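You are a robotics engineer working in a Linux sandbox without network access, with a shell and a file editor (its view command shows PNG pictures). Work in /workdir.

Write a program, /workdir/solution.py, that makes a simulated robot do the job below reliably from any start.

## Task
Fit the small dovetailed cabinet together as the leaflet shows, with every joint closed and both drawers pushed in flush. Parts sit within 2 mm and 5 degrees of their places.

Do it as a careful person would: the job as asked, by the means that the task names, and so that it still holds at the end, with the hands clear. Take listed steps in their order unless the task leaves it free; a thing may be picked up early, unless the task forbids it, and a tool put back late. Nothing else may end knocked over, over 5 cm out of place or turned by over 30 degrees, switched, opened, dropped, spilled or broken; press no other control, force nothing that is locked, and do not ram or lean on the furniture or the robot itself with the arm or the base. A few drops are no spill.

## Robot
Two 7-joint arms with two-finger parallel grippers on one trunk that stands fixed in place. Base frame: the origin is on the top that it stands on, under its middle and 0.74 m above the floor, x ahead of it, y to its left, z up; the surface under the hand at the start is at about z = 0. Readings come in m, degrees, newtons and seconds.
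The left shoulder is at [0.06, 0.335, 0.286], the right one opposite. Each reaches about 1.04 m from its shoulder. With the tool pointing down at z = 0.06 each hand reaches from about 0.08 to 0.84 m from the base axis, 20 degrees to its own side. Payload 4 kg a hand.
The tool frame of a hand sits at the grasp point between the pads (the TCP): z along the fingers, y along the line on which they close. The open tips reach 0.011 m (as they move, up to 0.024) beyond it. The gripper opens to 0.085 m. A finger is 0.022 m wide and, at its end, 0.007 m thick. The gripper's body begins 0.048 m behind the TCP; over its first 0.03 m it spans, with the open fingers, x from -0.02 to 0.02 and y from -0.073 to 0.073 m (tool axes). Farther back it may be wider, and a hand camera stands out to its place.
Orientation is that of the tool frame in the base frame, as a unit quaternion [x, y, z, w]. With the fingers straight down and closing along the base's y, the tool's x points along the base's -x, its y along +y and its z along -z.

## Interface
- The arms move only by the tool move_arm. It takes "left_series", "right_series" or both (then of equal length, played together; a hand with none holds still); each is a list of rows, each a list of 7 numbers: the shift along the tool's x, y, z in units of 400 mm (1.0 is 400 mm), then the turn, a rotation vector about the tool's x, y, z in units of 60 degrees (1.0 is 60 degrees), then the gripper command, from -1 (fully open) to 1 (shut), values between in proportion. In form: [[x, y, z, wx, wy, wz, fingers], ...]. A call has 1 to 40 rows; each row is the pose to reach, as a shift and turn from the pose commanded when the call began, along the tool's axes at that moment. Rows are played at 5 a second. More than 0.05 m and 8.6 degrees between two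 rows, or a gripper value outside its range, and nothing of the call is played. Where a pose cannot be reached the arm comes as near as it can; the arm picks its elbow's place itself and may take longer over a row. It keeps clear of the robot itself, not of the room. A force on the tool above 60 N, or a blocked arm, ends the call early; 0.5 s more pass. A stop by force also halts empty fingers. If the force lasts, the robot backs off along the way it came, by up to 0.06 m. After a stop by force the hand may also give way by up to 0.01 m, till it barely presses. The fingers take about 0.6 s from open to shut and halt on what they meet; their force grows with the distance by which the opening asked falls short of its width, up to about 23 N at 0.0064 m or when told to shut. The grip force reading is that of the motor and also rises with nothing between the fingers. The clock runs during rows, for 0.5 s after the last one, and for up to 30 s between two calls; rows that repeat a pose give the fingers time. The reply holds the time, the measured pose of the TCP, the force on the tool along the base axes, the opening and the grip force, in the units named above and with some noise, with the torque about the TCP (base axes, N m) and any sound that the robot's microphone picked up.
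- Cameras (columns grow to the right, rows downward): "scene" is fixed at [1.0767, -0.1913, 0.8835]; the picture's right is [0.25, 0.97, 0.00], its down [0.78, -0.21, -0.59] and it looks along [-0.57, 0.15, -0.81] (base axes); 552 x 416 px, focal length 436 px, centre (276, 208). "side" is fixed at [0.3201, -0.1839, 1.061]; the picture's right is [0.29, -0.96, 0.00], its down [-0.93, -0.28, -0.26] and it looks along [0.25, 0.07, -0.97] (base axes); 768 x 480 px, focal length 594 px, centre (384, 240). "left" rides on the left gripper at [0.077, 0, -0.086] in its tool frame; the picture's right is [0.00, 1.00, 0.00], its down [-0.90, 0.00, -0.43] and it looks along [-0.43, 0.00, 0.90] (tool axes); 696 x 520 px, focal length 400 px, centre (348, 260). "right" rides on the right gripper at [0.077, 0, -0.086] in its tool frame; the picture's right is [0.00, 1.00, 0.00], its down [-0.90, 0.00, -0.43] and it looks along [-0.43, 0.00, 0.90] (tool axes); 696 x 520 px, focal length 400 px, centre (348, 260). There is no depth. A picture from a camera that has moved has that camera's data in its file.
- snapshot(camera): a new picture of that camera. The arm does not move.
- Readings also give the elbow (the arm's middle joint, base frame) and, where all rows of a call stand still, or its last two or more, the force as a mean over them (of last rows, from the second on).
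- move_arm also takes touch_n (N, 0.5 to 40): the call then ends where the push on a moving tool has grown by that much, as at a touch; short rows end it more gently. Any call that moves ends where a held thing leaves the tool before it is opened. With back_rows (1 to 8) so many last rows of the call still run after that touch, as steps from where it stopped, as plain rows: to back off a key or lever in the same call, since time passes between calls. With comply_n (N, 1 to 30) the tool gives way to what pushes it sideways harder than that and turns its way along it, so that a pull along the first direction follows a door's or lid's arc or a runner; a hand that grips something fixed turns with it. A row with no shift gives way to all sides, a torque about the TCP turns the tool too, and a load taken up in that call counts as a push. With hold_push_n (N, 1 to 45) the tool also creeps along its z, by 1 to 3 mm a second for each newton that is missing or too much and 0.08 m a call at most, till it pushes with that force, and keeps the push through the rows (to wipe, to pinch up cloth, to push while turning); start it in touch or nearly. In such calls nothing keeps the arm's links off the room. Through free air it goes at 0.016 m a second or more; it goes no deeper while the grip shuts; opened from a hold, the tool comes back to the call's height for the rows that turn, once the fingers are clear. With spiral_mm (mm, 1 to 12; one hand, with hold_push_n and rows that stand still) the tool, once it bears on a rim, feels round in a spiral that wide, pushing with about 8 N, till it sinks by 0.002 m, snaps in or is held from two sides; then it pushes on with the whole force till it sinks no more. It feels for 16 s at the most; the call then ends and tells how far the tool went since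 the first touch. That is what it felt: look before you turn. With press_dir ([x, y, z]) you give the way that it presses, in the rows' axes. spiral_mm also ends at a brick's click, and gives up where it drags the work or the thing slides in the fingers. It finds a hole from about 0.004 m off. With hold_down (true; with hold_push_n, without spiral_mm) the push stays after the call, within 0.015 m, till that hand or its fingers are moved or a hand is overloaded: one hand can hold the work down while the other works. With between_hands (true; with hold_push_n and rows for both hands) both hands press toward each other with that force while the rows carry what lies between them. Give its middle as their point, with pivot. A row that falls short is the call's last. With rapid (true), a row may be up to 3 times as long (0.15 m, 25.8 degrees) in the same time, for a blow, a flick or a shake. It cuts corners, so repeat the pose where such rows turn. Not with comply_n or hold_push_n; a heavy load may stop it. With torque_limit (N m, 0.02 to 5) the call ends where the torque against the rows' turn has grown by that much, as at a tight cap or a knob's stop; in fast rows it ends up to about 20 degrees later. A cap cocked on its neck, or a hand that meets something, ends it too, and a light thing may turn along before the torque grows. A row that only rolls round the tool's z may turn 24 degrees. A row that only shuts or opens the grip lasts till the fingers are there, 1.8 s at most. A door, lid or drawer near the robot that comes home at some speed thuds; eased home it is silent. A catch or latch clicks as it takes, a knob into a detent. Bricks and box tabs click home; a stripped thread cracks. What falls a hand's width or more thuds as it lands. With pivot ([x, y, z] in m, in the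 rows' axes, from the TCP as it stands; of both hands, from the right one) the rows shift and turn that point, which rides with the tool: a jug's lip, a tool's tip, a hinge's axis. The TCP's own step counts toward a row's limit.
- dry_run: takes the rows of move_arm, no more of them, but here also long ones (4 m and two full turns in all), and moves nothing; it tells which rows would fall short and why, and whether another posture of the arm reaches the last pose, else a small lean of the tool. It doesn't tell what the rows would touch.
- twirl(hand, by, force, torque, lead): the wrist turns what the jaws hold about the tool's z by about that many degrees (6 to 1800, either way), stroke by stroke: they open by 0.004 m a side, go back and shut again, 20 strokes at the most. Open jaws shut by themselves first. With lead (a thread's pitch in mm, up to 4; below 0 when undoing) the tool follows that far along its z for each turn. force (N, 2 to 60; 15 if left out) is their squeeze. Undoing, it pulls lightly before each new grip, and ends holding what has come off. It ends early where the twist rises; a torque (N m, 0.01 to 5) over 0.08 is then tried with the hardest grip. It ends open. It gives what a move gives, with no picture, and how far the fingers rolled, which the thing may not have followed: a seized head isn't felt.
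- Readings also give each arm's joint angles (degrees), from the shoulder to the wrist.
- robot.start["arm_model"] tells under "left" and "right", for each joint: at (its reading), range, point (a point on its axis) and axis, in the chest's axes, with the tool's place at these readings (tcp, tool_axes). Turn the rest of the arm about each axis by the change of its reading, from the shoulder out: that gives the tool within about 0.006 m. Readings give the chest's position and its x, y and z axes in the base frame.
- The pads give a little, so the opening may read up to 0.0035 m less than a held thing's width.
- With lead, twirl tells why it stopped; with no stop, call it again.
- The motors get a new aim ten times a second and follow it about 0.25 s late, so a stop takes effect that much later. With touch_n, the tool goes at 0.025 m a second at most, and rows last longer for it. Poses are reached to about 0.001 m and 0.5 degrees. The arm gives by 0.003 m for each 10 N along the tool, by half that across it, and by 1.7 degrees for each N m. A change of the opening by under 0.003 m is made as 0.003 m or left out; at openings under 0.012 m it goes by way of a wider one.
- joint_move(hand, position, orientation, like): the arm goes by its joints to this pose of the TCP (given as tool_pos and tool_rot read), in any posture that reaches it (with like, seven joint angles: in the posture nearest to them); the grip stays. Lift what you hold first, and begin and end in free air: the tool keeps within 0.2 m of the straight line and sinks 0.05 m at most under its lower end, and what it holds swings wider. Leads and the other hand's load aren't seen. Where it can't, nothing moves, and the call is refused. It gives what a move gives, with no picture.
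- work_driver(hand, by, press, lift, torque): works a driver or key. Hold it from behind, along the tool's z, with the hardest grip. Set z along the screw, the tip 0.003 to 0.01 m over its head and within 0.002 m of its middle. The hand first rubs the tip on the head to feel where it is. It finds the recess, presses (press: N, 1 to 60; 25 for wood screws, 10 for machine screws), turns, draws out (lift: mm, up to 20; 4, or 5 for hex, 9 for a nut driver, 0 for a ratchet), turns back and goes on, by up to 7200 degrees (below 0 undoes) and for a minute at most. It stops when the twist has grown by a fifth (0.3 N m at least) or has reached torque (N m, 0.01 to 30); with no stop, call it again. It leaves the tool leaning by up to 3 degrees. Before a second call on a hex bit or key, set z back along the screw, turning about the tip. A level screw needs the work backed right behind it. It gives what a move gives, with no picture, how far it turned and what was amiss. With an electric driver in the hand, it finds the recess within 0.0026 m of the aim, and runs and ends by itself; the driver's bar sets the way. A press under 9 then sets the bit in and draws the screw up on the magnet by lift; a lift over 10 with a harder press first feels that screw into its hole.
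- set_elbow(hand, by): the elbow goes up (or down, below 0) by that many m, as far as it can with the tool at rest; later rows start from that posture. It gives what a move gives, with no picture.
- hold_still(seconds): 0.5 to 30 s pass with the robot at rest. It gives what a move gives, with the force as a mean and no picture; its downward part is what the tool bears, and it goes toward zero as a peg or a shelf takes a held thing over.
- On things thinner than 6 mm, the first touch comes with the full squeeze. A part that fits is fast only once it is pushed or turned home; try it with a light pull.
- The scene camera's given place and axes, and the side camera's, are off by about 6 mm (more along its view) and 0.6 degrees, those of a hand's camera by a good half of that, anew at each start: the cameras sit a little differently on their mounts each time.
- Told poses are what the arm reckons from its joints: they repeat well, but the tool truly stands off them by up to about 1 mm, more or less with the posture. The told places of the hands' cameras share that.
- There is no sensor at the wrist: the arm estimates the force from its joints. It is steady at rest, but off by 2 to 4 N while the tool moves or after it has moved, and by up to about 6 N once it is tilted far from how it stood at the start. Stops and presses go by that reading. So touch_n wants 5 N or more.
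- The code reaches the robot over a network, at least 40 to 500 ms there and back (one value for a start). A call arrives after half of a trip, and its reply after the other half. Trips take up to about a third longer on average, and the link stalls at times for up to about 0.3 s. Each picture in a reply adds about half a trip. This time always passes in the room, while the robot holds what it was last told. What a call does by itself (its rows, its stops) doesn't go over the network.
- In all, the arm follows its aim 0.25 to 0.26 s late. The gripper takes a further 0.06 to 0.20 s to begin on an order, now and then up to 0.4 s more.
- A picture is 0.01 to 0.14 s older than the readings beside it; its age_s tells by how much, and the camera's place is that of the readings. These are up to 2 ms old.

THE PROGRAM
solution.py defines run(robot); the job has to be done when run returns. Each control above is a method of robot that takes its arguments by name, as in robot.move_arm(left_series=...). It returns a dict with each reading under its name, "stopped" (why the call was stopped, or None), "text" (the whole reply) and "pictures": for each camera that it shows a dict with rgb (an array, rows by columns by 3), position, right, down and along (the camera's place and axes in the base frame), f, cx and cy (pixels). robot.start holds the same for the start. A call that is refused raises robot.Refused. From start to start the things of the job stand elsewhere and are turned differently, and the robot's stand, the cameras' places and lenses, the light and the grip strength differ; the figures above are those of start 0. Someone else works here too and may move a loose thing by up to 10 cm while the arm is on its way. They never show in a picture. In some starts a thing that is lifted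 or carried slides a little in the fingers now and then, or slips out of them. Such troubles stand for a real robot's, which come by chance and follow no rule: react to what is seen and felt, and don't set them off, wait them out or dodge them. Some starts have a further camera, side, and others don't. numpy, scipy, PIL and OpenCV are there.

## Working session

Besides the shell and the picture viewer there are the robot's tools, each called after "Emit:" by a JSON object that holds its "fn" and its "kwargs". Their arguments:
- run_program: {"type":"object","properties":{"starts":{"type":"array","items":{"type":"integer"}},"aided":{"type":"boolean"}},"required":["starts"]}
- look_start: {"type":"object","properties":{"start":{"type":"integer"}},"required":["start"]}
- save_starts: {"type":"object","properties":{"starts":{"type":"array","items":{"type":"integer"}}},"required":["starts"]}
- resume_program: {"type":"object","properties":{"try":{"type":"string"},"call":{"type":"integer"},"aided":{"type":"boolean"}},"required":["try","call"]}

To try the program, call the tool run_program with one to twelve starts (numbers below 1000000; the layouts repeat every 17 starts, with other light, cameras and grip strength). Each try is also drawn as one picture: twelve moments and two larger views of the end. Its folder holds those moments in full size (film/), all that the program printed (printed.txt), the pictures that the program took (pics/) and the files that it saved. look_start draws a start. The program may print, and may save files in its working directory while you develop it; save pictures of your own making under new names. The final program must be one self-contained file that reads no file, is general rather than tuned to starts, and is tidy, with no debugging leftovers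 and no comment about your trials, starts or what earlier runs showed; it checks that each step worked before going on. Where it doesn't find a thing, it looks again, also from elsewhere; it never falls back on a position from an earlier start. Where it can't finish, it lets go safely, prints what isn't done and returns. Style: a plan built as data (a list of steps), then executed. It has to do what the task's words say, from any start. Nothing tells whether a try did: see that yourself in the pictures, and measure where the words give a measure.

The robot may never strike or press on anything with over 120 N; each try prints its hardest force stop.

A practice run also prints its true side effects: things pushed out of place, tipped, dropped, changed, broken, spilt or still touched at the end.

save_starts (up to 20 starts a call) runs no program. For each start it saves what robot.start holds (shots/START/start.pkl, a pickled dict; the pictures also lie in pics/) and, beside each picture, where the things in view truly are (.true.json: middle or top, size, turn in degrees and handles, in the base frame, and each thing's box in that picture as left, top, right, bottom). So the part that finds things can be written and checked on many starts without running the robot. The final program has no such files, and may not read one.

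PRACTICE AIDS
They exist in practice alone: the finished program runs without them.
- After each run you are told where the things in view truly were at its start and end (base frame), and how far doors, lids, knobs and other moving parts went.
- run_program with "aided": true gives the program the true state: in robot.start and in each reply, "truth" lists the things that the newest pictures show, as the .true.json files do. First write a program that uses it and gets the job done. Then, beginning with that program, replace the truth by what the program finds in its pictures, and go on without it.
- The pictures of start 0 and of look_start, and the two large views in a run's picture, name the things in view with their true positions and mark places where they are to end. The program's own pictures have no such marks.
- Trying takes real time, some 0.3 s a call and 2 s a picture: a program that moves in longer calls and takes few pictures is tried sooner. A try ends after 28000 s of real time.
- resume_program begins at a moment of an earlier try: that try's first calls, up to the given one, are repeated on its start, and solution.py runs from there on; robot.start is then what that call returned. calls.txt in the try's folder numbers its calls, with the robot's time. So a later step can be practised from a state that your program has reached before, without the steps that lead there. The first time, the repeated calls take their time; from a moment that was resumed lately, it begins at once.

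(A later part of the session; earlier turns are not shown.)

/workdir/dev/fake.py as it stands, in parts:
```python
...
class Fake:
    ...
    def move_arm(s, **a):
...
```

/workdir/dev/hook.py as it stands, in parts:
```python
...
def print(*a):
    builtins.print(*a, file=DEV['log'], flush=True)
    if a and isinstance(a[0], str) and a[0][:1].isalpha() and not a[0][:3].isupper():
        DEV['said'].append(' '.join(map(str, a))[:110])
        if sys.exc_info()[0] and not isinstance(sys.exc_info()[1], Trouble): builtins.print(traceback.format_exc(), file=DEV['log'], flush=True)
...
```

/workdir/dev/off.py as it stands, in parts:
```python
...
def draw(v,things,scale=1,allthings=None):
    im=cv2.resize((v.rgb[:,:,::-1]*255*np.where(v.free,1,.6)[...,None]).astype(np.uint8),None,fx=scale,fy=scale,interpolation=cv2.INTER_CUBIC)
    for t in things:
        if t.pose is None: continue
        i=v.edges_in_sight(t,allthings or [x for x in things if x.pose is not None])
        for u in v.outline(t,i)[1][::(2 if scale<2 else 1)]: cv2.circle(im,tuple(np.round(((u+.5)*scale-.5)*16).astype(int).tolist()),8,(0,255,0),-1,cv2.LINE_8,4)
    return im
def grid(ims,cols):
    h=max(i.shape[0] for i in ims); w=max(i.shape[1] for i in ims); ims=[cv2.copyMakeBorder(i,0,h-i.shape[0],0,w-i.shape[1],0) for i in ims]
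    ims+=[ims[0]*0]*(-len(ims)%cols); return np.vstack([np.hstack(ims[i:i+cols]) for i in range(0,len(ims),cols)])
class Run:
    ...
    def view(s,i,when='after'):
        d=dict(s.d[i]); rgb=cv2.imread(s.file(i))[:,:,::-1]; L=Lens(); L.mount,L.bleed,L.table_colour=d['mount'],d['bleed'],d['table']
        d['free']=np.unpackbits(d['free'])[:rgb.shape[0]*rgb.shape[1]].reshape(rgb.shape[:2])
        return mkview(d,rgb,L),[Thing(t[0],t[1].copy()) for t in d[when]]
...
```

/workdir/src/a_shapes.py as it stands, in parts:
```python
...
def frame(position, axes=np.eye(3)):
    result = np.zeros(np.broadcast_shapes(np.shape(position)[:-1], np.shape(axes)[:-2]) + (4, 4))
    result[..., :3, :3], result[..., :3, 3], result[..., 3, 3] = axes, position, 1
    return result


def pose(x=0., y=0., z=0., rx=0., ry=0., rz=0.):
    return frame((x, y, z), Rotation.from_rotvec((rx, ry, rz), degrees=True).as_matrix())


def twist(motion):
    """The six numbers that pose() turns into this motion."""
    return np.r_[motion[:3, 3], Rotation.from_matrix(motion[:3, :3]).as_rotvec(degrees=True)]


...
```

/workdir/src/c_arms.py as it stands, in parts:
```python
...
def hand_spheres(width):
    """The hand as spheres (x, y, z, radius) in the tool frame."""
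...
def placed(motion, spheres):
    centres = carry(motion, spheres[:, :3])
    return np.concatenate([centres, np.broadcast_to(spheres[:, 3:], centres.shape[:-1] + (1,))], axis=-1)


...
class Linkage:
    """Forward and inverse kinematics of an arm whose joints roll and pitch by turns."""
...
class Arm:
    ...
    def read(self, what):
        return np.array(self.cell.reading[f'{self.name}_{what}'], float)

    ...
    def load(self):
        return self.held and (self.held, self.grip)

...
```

View /workdir/pics/v.png

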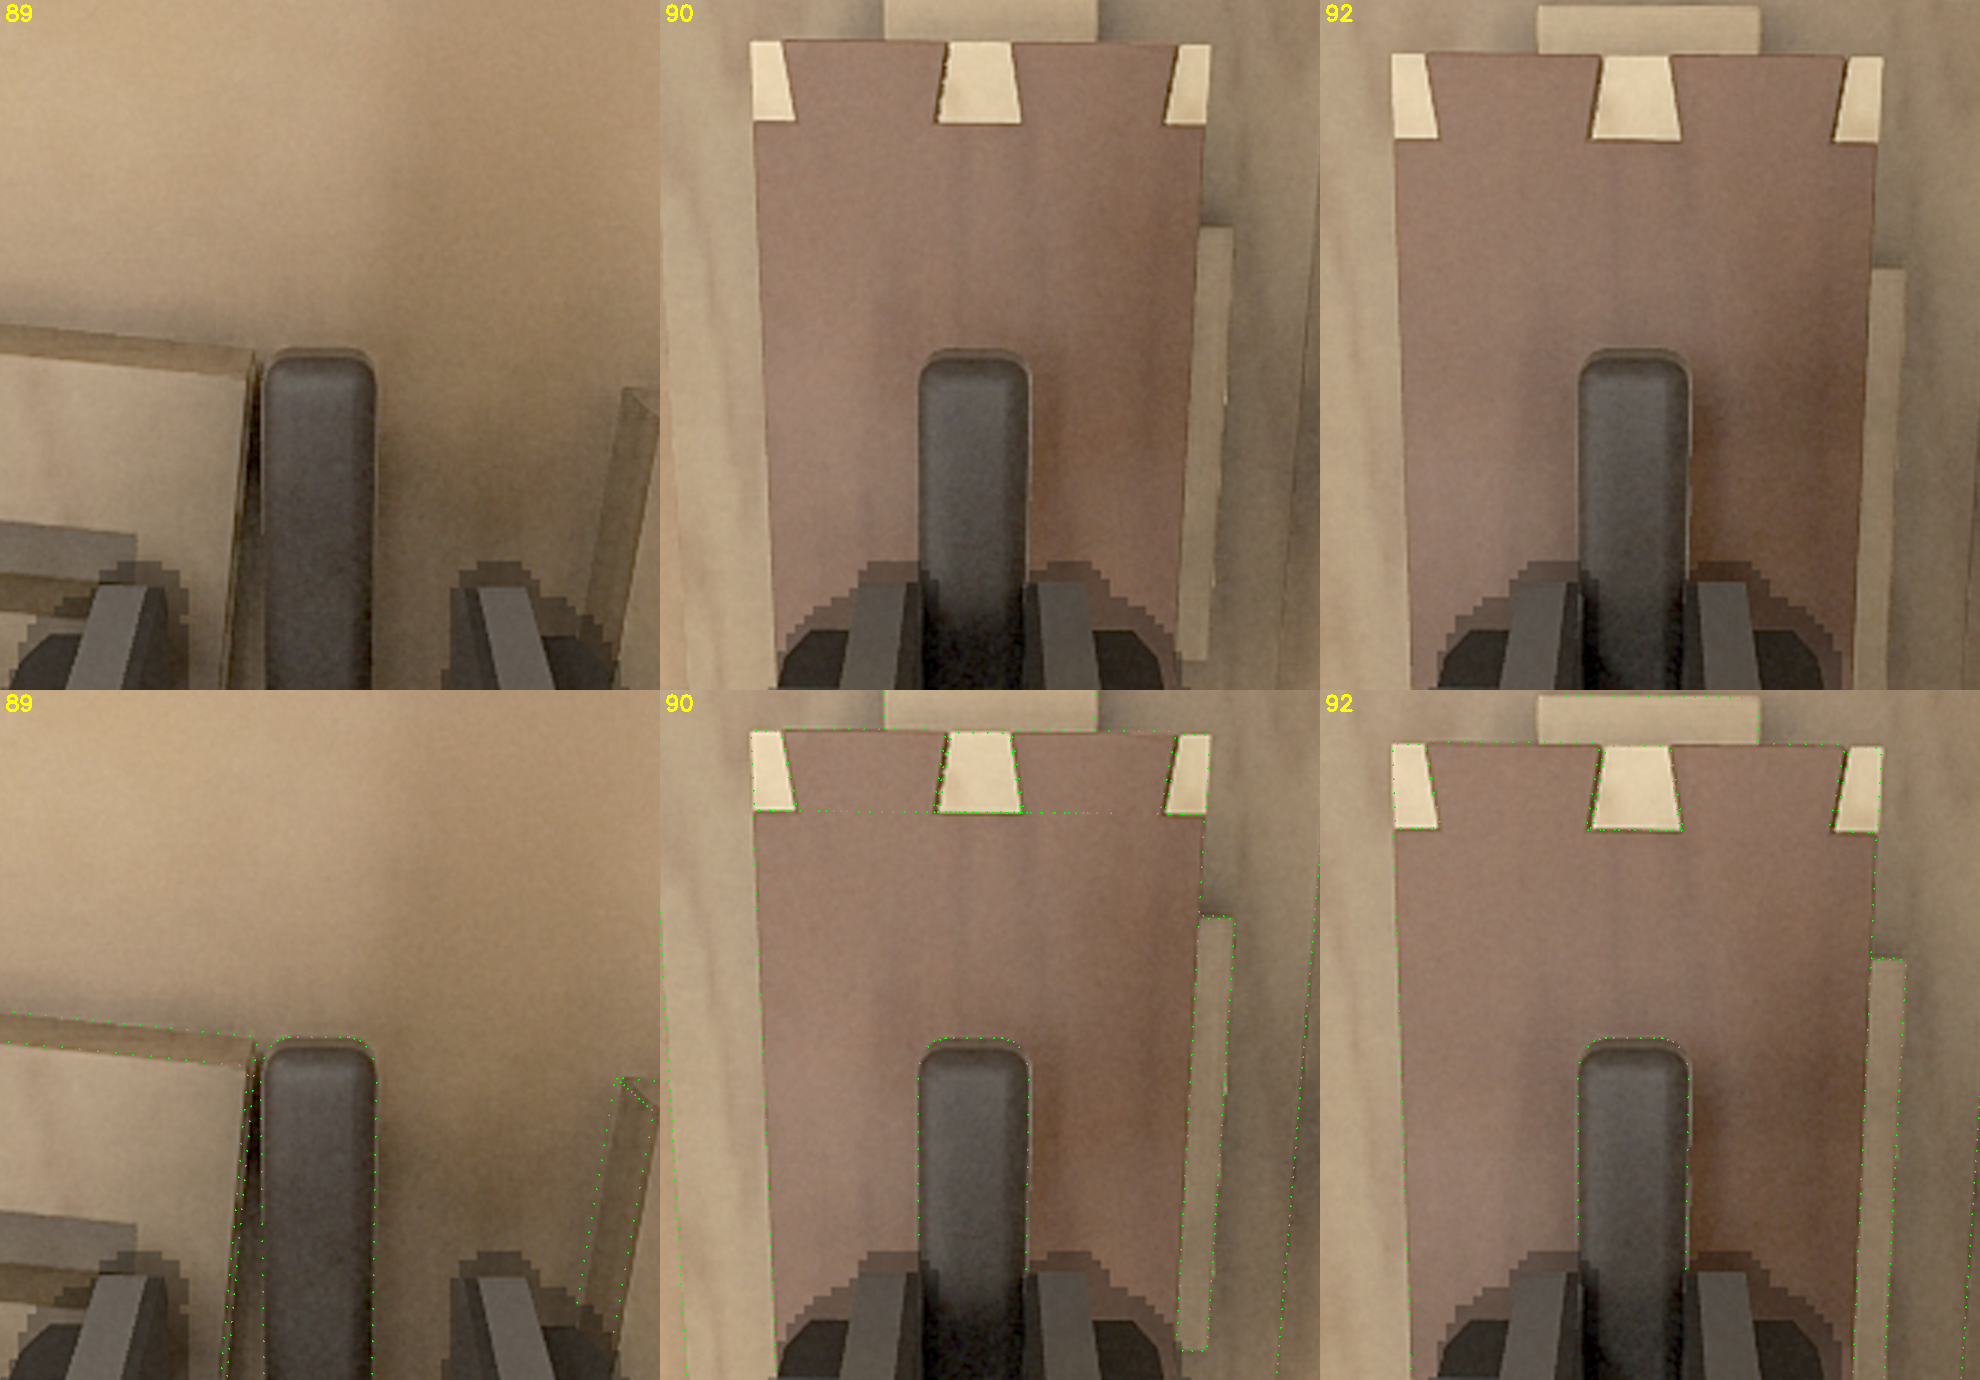

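```bash
cd /workdir; cat > solution.py <<'EOF'
import numpy as np
from scipy.spatial.transform import Rotation
np.set_printoptions(suppress=True, precision=2, linewidth=200)
def run(robot):
    r = robot.start
    print({k: v for k, v in r.items() if 'joint' in k or 'tool_' in k})
    def rows(dz, dx=0, dy=0, rz=0): return [[dx * k / 4000, dy * k / 4000, dz * k / 4000, 0, 0, rz * k / 600, 0.34] for k in range(1, 11)]
    for a in (rows(65), rows(65, -10), rows(65, -20), rows(65, 10), rows(65, rz=30), rows(65, rz=60)):
        d = robot.dry_run(right_series=a); print(list(d) if a == rows(65) else '', d['text'][:500])
    r = robot.move_arm(right_series=rows(40), touch_n=9); print(r['text'][:700], r['stopped'])
EOF
```

```text
(no output)
```

Emit:
{"fn": "resume_program", "kwargs": {"try": "016_start47", "call": 111}}

```text
start 47: the program ran to its end; ended at 199 s after 7 calls; force stops 0; side effects: none; picture: runs/018_start47/film.png
truly, at the start (base frame, m): cabinet top middle [0.131, 0.063, 0.005], turned -75.0 degrees; cabinet side middle [0.215, 0.405, 0.036], turned 90.0 degrees; small drawer middle [0.402, 0.122, 0.02], turned 67.0 degrees; cabinet side middle [0.215, 0.295, 0.036], turned -90.0 degrees; small drawer middle [0.231, -0.208, 0.02], turned 8.0 degrees; divider middle [0.215, 0.35, 0.029], turned -90.0 degrees; back panel middle [0.367, 0.35, 0.028], turned -90.0 degrees; cabinet handle middle [0.268, 0.399, 0.015], turned 96.0 degrees; leaflet middle [0.579, 0.035, 0.133], turned -91.0 degrees; cabinet bottom middle [0.295, 0.12, 0.014], turned -90.0 degrees
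truly, at the end (base frame, m): cabinet top middle [0.131, 0.063, 0.005], turned -75.0 degrees; cabinet side middle [0.293, 0.185, 0.039], turned 90.0 degrees; small drawer middle [0.402, 0.122, 0.02], turned 67.0 degrees; cabinet side middle [0.294, 0.055, 0.039], turned -90.0 degrees; small drawer middle [0.231, -0.208, 0.02], turned 8.0 degrees; divider middle [0.215, 0.35, 0.029], turned -90.0 degrees; back panel middle [0.315, 0.12, 0.039], turned -90.0 degrees; cabinet handle middle [0.268, 0.399, 0.015], turned 96.0 degrees; cabinet bottom middle [0.294, 0.12, 0.014], turned -90.0 degrees
{'left_tool_pos': [0.5611, 0.3285, 0.7542], 'left_tool_rot': [-0.251, 0.805, -0.161, 0.512], 'left_joint angles': [-3.0, -5.0, -2.4, 59.9, -0.9, 60.0, 145.8], 'right_tool_pos': [0.216, 0.3485, 0.1175], 'right_tool_rot': [-0.003, 1.0, 0.001, 0.001], 'right_joint angles': [76.6, 65.6, -1.7, 30.4, 1.7, 83.9, 102.8]}
['stopped', 'text', 'right hand would fall short', 'pictures'] right hand would fall short: row 4, 5, 6, 7, 8, 9, 10 (row 4: the arm would meet the robot's body; short by 0.006 m and 0.0 degrees; no clear posture reaches the last pose from here; it does with the tool turned by [11.0, 11.0, 0.0] degrees about the base axes)
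 every row is in reach
 every row is in reach
 right hand would fall short: row 3, 4, 5, 6, 7, 8, 9, 10 (row 3: the arm would meet the robot's body; short by 0.004 m and 0.0 degrees; no clear posture reaches the last pose from here; it does with the tool turned by [11.0, 11.0, 0.0] degrees about the base axes)
 every row is in reach
 every row is in reach
clock: 199.4
left_tool_pos: [0.5611, 0.3285, 0.7542]
left_tool_rot: [-0.251, 0.805, -0.161, 0.512]
left_force: [0.9, 1.2, -1.4]
left_torque: [-0.24, -0.14, 0.1]
left_width: 0.0852
left_grip_force: 0.1
left_joint angles: [-3.0, -4.9, -2.4, 59.9, -0.9, 60.0, 145.8]
left_elbow: [0.023, 0.3329, 0.7049]
right_tool_pos: [0.2163, 0.3485, 0.0975]
right_tool_rot: [-0.002, 1.0, 0.001, 0.001]
right_force: [-0.9, -0.2, -0.2]
right_torque: [0.24, -0.2, -0.1]
right_width: 0.028
right_grip_force: 0.0
right_joint angles: [76.5, 66.3, -1.9, 32.6, 1.8, 81.0, 102.7]
right_elbow: [0.1549, 0.0429, 0.4552]
right hand out of reach, approached as far as the arm can: row 6 (row 6: the arm would meet the robot's body None
```

```bash
cd /workdir; cat src/a_shapes.py > solution.py; cat >> solution.py <<'EOF'
import pickle, re
def run(robot):
    r = robot.start; rng = np.random.default_rng(1); out = []
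    T0 = frame(1000 * np.array(r['right_tool_pos']), Rotation.from_quat(r['right_tool_rot']).as_matrix())
    for k in range(260):
        c = [(60, 335), (0, 0), (60, -335)][k % 3]; a = rng.uniform(-70, 70) - (35, 0, -20)[k % 3]
        d = pose(rz=a)[:3, 0]; z = rng.choice([20, 50, 100, 160, 240]); R = (pose(rz=rng.uniform(0, 360)) @ pose(rx=rng.choice([0, 0, 15, 30])) @ pose(rz=rng.uniform(0, 360)) @ pose(rx=180))[:3, :3]
        poses = [frame(np.r_[c, z] + d * s, R) for s in np.linspace(270, 36, 40)]
        rows = [(twist(inv(T0) @ p) / np.repeat((400, 60), 3)).tolist() + [-1] for p in poses]
        try: t = robot.dry_run(right_series=rows)['text']
        except Exception as e: t = 'ERR ' + str(e)
        out.append((k % 3, poses, t))
    pickle.dump(out, open('dry.pkl', 'wb'))
EOF
```

```text
(no output)
```

Emit:
{"fn": "resume_program", "kwargs": {"try": "016_start47", "call": 107}}

```text
start 47: the program ran to its end; ended at 220 s after 260 calls; force stops 0; side effects: none; picture: runs/019_start47/film.png
truly, at the start (base frame, m): cabinet top middle [0.131, 0.063, 0.005], turned -75.0 degrees; cabinet side middle [0.215, 0.405, 0.036], turned 90.0 degrees; small drawer middle [0.402, 0.122, 0.02], turned 67.0 degrees; cabinet side middle [0.215, 0.295, 0.036], turned -90.0 degrees; small drawer middle [0.231, -0.208, 0.02], turned 8.0 degrees; divider middle [0.215, 0.35, 0.029], turned -90.0 degrees; back panel middle [0.367, 0.35, 0.028], turned -90.0 degrees; cabinet handle middle [0.268, 0.399, 0.015], turned 96.0 degrees; leaflet middle [0.579, 0.035, 0.133], turned -91.0 degrees; cabinet bottom middle [0.295, 0.12, 0.014], turned -90.0 degrees
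truly, at the end (base frame, m): cabinet top middle [0.131, 0.063, 0.005], turned -75.0 degrees; cabinet side middle [0.293, 0.185, 0.039], turned 90.0 degrees; small drawer middle [0.402, 0.122, 0.02], turned 67.0 degrees; cabinet side middle [0.294, 0.055, 0.039], turned -90.0 degrees; small drawer middle [0.231, -0.208, 0.02], turned 8.0 degrees; divider middle [0.215, 0.35, 0.029], turned -90.0 degrees; back panel middle [0.315, 0.12, 0.039], turned -90.0 degrees; cabinet handle middle [0.268, 0.399, 0.015], turned 96.0 degrees; cabinet bottom middle [0.294, 0.12, 0.014], turned -90.0 degrees; leaflet middle [0.579, 0.035, 0.133], turned -91.0 degrees
```

```bash
cd /workdir; cat > dev/d1.py <<'EOF'
exec(open('/workdir/dev/off.py').read()); import re
out=pickle.load(open('/workdir/runs/019_start47/dry.pkl','rb'))
st=pickle.load(open('/workdir/shots/13/start.pkl','rb')); L={h:Linkage(st['arm_model'][h],st['chest position']) for h in('left','right')}
stand=np.vstack([MAST]+[l.column for l in L.values()])
res={0:[],1:[],2:[]}; why=Counter()
for k,poses,t in out:
    m=re.search(r'\(row (\d+): ([^;]*);',t)
    if not m: why[t[:60]]+=1; continue
    why[m[2]]+=1; i=int(m[1])-1
    if 'body' in m[2] and i>0:
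        sp=placed(poses[i],hand_spheres(85)); d=norm(sp[:,None,:3]-stand[:,:3],axis=2)-sp[:,3:]-stand[:,3]; a,b=np.unravel_index(d.argmin(),d.shape)
        res[k].append((round(d.min()),int(poses[i][2,3]),hand_spheres(85)[a].round().astype(int).tolist(),int(stand[b,2])))
print(why)
for k in res: print(k,len(res[k]),np.percentile([r[0] for r in res[k]],[5,25,50,75,95]) if res[k] else '',sorted(res[k])[::-1][:14])
EOF
python3 dev/d1.py
```

```text
Counter({"the arm would meet the robot's body": 117, 'joint 4 at its end (1 is at the shoulder)': 91, 'the arm would meet the other arm': 29, 'every row is in reach': 17, 'joint 4, 7 at its end (1 is at the shoulder)': 3, 'joint 6, 7 at its end (1 is at the shoulder)': 3})
0 33 [-17.6  -8.   -6.   -2.    6.8] [(43, 100, [0, 0, -240, 41], 236), (14, 240, [-5, -66, -36, 10], 236), (2, 20, [-5, -66, -36, 10], 56), (1, 50, [62, 22, -156, 26], 200), (0, 20, [0, 63, -83, 15], 128), (-1, 100, [0, -65, -63, 15], 164), (-1, 50, [0, -66, -44, 15], 92), (-1, 50, [-42, 8, -95, 19], 164), (-2, 50, [83, 0, -100, 24], 164), (-2, 20, [62, 22, -156, 26], 164), (-5, 100, [0, 63, -83, 15], 200), (-5, 100, [-42, -8, -95, 19], 200), (-5, 50, [62, 22, -156, 26], 200), (-5, 50, [-42, 8, -112, 19], 164)]
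1 53 [-39.4 -25.  -17.   -9.    9. ] [(25, 240, [0, 0, -240, 41], 434), (16, 240, [0, 0, -240, 41], 434), (15, 20, [-42, -8, -112, 19], 85), (5, 100, [0, 0, -240, 41], 307), (0, 100, [8, 46, 8, 3], 85), (-2, 160, [62, -22, -156, 26], 307), (-4, 240, [62, -22, -156, 26], 371), (-5, 100, [62, 22, -156, 26], 243), (-6, 240, [0, -63, -83, 15], 307), (-6, 160, [83, 0, -100, 24], 243), (-6, 160, [-42, 8, -95, 19], 243), (-6, 100, [8, 46, 8, 3], 60), (-7, 160, [-42, 8, -95, 19], 243), (-9, 160, [62, -22, -156, 26], 307)]
2 22 [-16.8  -5.    4.   13.5  36.8] [(42, 240, [83, 0, -100, 24], 236), (37, 240, [83, 0, -100, 24], 236), (33, 240, [-12, -50, -31, 8], 236), (26, 240, [-8, -46, 2, 3], 236), (15, 240, [-12, -50, -31, 8], 236), (14, 160, [-42, 8, -95, 19], 236), (12, 240, [-5, 49, -1, 6], 236), (10, 240, [5, 66, -36, 10], 236), (10, 240, [5, 49, -1, 6], 236), (8, 160, [83, 0, -100, 24], 236), (4, 240, [8, 46, 8, 3], 236), (4, 240, [-5, -66, -36, 10], 236), (-1, 160, [83, 0, -100, 24], 236), (-1, 160, [-8, 46, 8, 3], 164)]
```

```bash
cd /workdir; grep -l "slipped" runs/013_*/log.txt; grep -h "slipped" runs/013_*/log.txt; python3 - <<'EOF'
exec(open('/workdir/dev/off.py').read())
for r in sorted(glob.glob('/workdir/runs/013_*')):
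    R=Run(r); l=[i for i,d in enumerate(R.d) if d['truth'] and any(t['name']=='small drawer' and t['tilt']>150 and t['centre'][2]<.022 for t in d['truth'])]
    if l: print(r,l)
EOF
```

```text
runs/013_start35/log.txt
runs/013_start36/log.txt
runs/013_start37/log.txt
runs/013_start41/log.txt
Trying again: the back panel slipped out of the right hand.
Trying again: the top slipped out of the right hand.
Trying again: the top slipped out of the left hand.
Trying again: the drawer slipped out of the right hand.
```

```bash
cd /workdir; grep -n "look\|slipped\|REFOUND\|PICK" runs/013_start41/log.txt | sed -n '/slipped/,$p' | cut -c1-70 | head -20;  python3 - <<'EOF'
exec(open('/workdir/dev/off.py').read())
R=Run('013_start41')
for i,d in enumerate(R.d):
    if d['truth'] and i>55: print(i,[(t['centre'],t['yaw'],t['tilt']) for t in d['truth'] if t['name']=='small drawer'])
EOF
```

```text
399:Trying again: the drawer slipped out of the right hand.
403:  #265 r look 72 [-0.29 -0.05  0.33]
405:REFOUND drawer [470.46  75.46  20.64 179.19  -6.61   0.09]
407:PICK drawer left cost 68 w 55 open 75 lean 40 grip [-13.   0.  14.
413:  #271 l look 73 [ 0.09 -0.24 -0.41]
416:  #274 l look 74 [-0.03  0.07 -0.21]
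419:  #277 l look 75 [-0.03  0.07 -0.22]
423:  #280 l look 76 [ 0.42 -0.04 -0.2 ]
427:  #283 l look 77 [ 0.43 -0.07 -0.1 ]
56 [([0.29, -0.16, 0.02], -71.0, 0), ([0.223, 0.136, 0.02], -152.0, 0)]
57 [([0.29, -0.16, 0.02], -71.0, 0), ([0.223, 0.136, 0.02], -152.0, 0)]
58 [([0.29, -0.16, 0.02], -71.0, 0), ([0.44, 0.04, 0.09], -179.0, 6)]
59 [([0.29, -0.16, 0.02], -71.0, 0), ([0.439, 0.024, 0.037], -180.0, 6)]
60 [([0.29, -0.16, 0.02], -71.0, 0), ([0.439, 0.016, 0.037], -180.0, 6)]
61 [([0.29, -0.16, 0.02], -71.0, 0), ([0.439, 0.016, 0.036], -180.0, 6)]
62 [([0.29, -0.16, 0.02], -71.0, 0), ([0.438, 0.011, 0.038], -180.0, 0)]
63 [([0.29, -0.16, 0.02], -71.0, 0), ([0.438, -0.008, 0.039], -180.0, 0)]
64 [([0.29, -0.16, 0.02], -71.0, 0), ([0.438, -0.007, 0.038], -180.0, 3)]
65 [([0.29, -0.16, 0.02], -71.0, 0), ([0.438, -0.03, 0.039], -179.0, 0)]
66 [([0.29, -0.16, 0.02], -71.0, 0), ([0.438, -0.031, 0.039], -179.0, 0)]
67 [([0.29, -0.16, 0.02], -71.0, 0), ([0.438, -0.032, 0.039], -179.0, 0)]
68 [([0.29, -0.16, 0.02], -71.0, 0), ([0.438, -0.032, 0.039], -179.0, 0)]
69 [([0.29, -0.16, 0.02], -71.0, 0), ([0.438, -0.032, 0.039], -179.0, 0)]
70 [([0.502, 0.041, 0.09], -179.0, 6), ([0.438, -0.032, 0.039], -179.0, 0)]
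71 [([0.503, 0.024, 0.037], -179.0, 6), ([0.438, -0.032, 0.039], -179.0, 0)]
72 [([0.47, 0.076, 0.02], 176.0, 0), ([0.438, -0.032, 0.039], -179.0, 0)]
73 [([0.47, 0.076, 0.02], 176.0, 0), ([0.438, -0.032, 0.039], -179.0, 0)]
74 [([0.47, 0.076, 0.02], 176.0, 0), ([0.438, -0.032, 0.039], -179.0, 0)]
75 [([0.47, 0.076, 0.02], 176.0, 0), ([0.438, -0.032, 0.039], -179.0, 0)]
76 [([0.47, 0.076, 0.02], 176.0, 0), ([0.438, -0.032, 0.039], -179.0, 0)]
77 [([0.47, 0.076, 0.02], 176.0, 0), ([0.438, -0.032, 0.039], -179.0, 0)]
```

```bash
cd /workdir; grep -n "look\|HANDOVER\|SEATED" runs/016_start46/log.txt | sed -n '/HANDOVER/,$p' | sed 's/[0-9]*:  #[0-9]* //g' | cut -c1-30 | tr '\n' '|'; python3 - <<'EOF'
exec(open('/workdir/dev/off.py').read())
ims=[]
R=Run('016_start46'); n=[i for i,d in enumerate(R.d) if any(t[0]=='drawer' and t[1][2,3]>150 for t in d['after'])]; print(n)
R2=Run('016_start51')
for r,i in [(R,n[-4]),(R,n[-2]),(R,n[-1]),(R,n[-1]+1),(R2,80),(R2,86)]:
    v,th=r.view(i); im=draw(v,[t for t in th if t.kind=='drawer'],1,th); cv2.putText(im,str(i),(5,20),0,.7,(0,255,255),2); ims.append(im)
cv2.imwrite('/workdir/pics/v.png',grid(ims,3))
EOF
```

```text
404:HANDOVER|l look 72 |l look 73 |l look 74 |l look 75 |l look 76 |l look 77 |l look 78 |r look 79 |r look 80 |r look 81 |r look 82 |r look 83 |r look 84 |r look 85 |r look 86 |r look 87 |495:SEATED drawer [ -0.11 -24.|r look 88 |505:SEATED drawer [-0.27 -2.62|r look 89 |514:SEATED drawer [-0.38 -0.26|r look 90 |[78, 79, 80]Traceback (most recent call last):
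  File "<stdin>", line 5, in <module>
IndexError: list index out of range
```

View /workdir/pics/v.png

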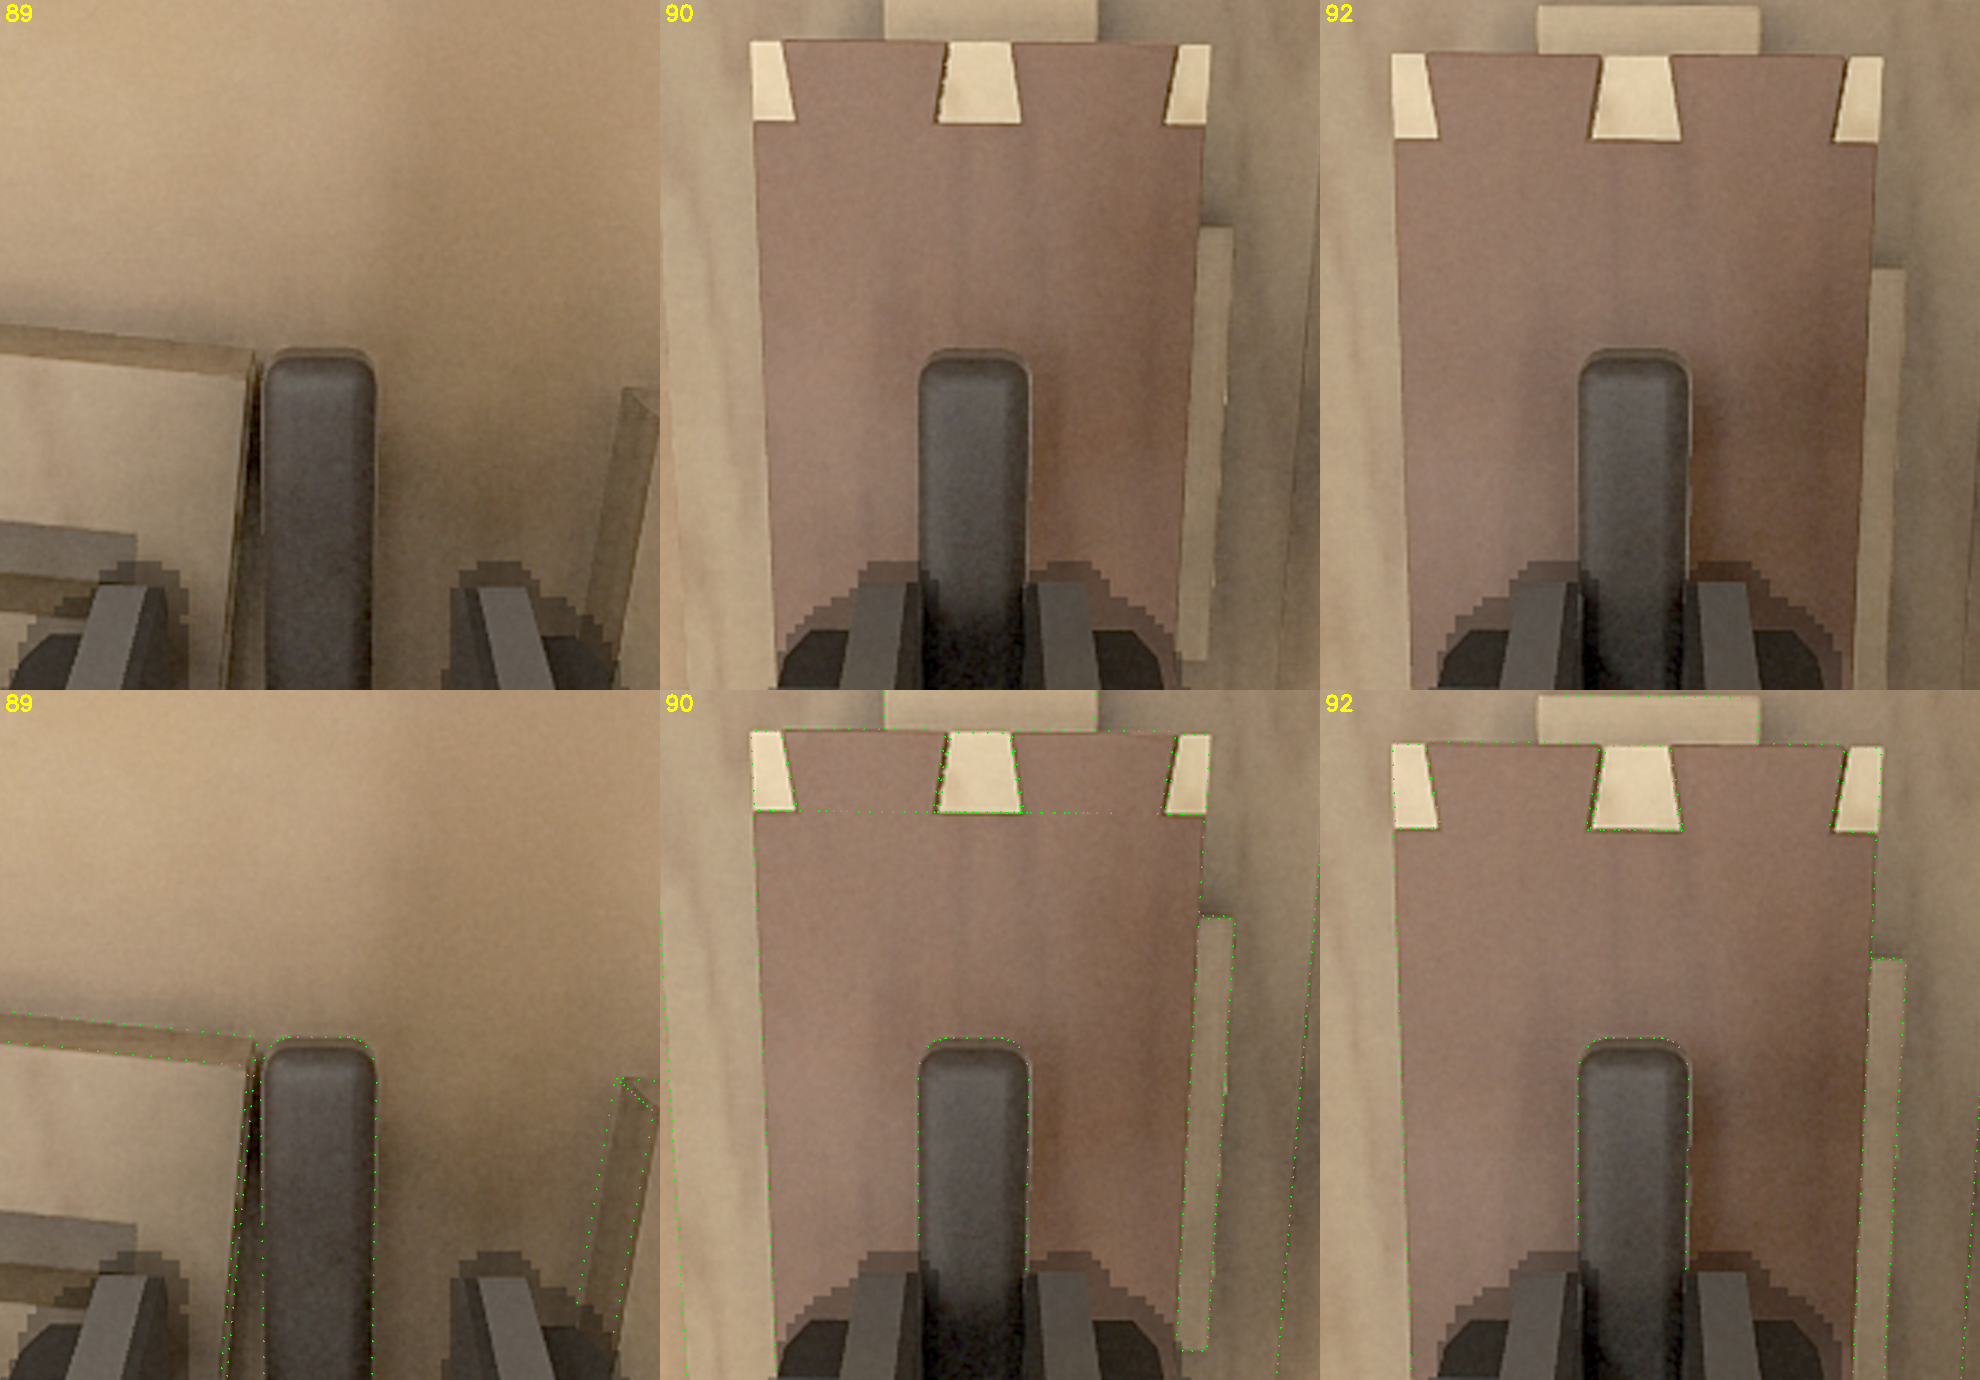

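```bash
cd /workdir; python3 - <<'EOF'
exec(open('/workdir/dev/off.py').read())
ims=[]
R=Run('016_start46')
R2=Run('016_start51')
for r,i in [(R,78),(R,79),(R,80),(R,81),(R2,80),(R2,86)]:
    v,th=r.view(i); im=draw(v,[t for t in th if t.kind=='drawer'],1,th)[:400,90:610].copy(); cv2.putText(im,str(i),(5,20),0,.7,(0,255,255),2); ims.append(im)
cv2.imwrite('/workdir/pics/v.png',grid(ims,3))
EOF
```

```text
(no output)
```

View /workdir/pics/v.png

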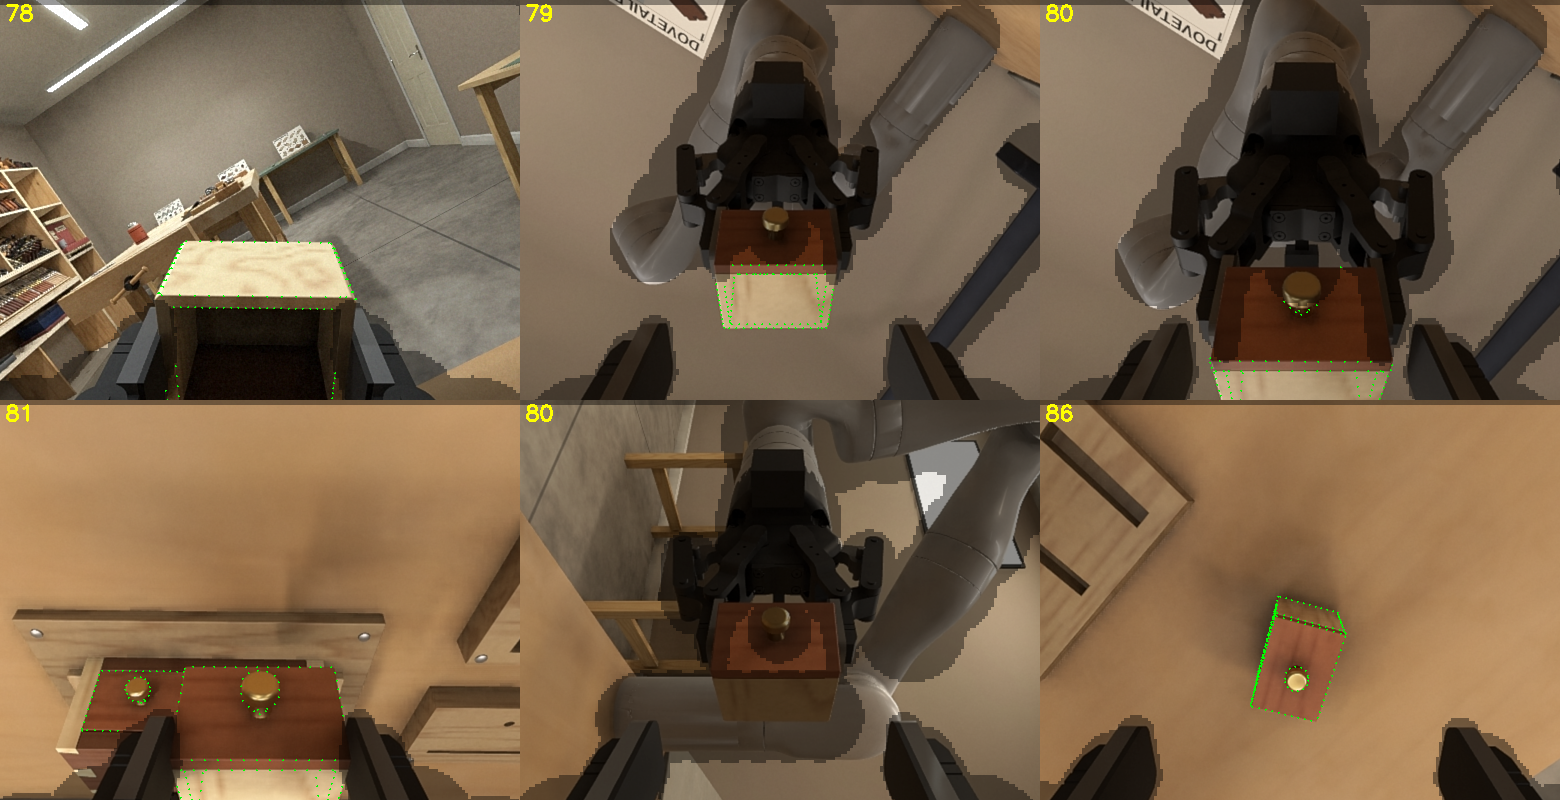

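```bash
cd /workdir; python3 - <<'EOF'
import re,glob,numpy as np
np.set_printoptions(suppress=True,precision=1,linewidth=200)
for f in sorted(glob.glob('/workdir/runs/01[236]_*/log.txt')):
    g=None; out=[]; n=0; h=''
    for l in open(f):
        if l.startswith('PICK'):
            kind=l.split()[1]; g=np.array(re.search(r'grip \[(.*?)\]',l)[1].split(),float); first=True; n+=1; lean=re.search(r'lean (\d+)',l)[1]; gr=0
        if 'hunt' in l: h=l.split('hunt')[1].strip()
        if 'slipped' in l: out.append('OUT:'+kind)
        if 'observe' in l and g is not None:
            k=np.array(re.search(r'grip \[(.*?)\]',l)[1].split(),float); G=l.split('grade')[1].split()[0]
            if np.linalg.norm(k-g)>(2.2 if first else 1.2): out.append('%s%s L%s %s g%s/%s'%(kind,'*' if first else '',lean,(k-g)[[0,2]],gr,G))
            g=k; first=False; gr=G
    print(f.split('/')[-2][:3],f.split('start')[1][:2],n,'; '.join(out))
EOF
```

```text
012 1/ 0 
012 2/ 0 
012 4/ 0 
012 6/ 0 
013 35 11 side* L10 [-0.3  3.9] g0/0.88; OUT:back; back* L0 [-3.  -8.8] g0/0.87; divider* L0 [-0.6  3.3] g0/0.90
013 36 9 OUT:top
013 37 9 OUT:top
013 38 9 
013 39 0 
013 40 9 divider L0 [ 0.9 -2.1] g0.86/0.89; divider L0 [-0.9  2.1] g0.89/0.86
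013 41 9 OUT:drawer
013 42 15 divider* L0 [0.1 3.5] g0/0.87; handle L0 [-0.3  2.7] g0.77/0.77
016 43 8 divider L0 [ 0.9 -1.9] g0.87/0.90; divider L0 [-0.8  1.9] g0.90/0.88; divider L0 [ 1.  -1.9] g0.88/0.89; divider L0 [-1.   1.9] g0.89/0.86
016 44 10 
016 45 8 divider L0 [ 1.5 -2.1] g0.86/0.90; divider L0 [-1.5  2.1] g0.90/0.86; divider L0 [ 1.5 -2.1] g0.86/0.90; divider L0 [-1.5  2. ] g0.90/0.87
016 46 10 divider* L0 [-0.2  4.7] g0/0.86; OUT:drawer; drawer* L0 [-5.1 16.9] g0/0.50
016 47 16 handle* L10 [-2.   1.8] g0/0.90
016 48 12 OUT:side; back* L5 [-1.4  2. ] g0/0.82; divider L0 [-1.9  4.6] g0.65/0.75; divider L0 [-1.8  4.2] g0.67/0.75; OUT:divider; divider L0 [-1.9  4.6] g0.69/0.77; divider L0 [-2.   4.4] g0.68/0.77; OUT:divider
016 49 8 divider L0 [ 0.5 -1.2] g0.87/0.87
016 51 11 OUT:top
016 59 9 
016 67 12 handle L40 [-0.3  1.6] g0.72/0.80; handle L40 [-2.4  4.2] g0.76/0.76
```

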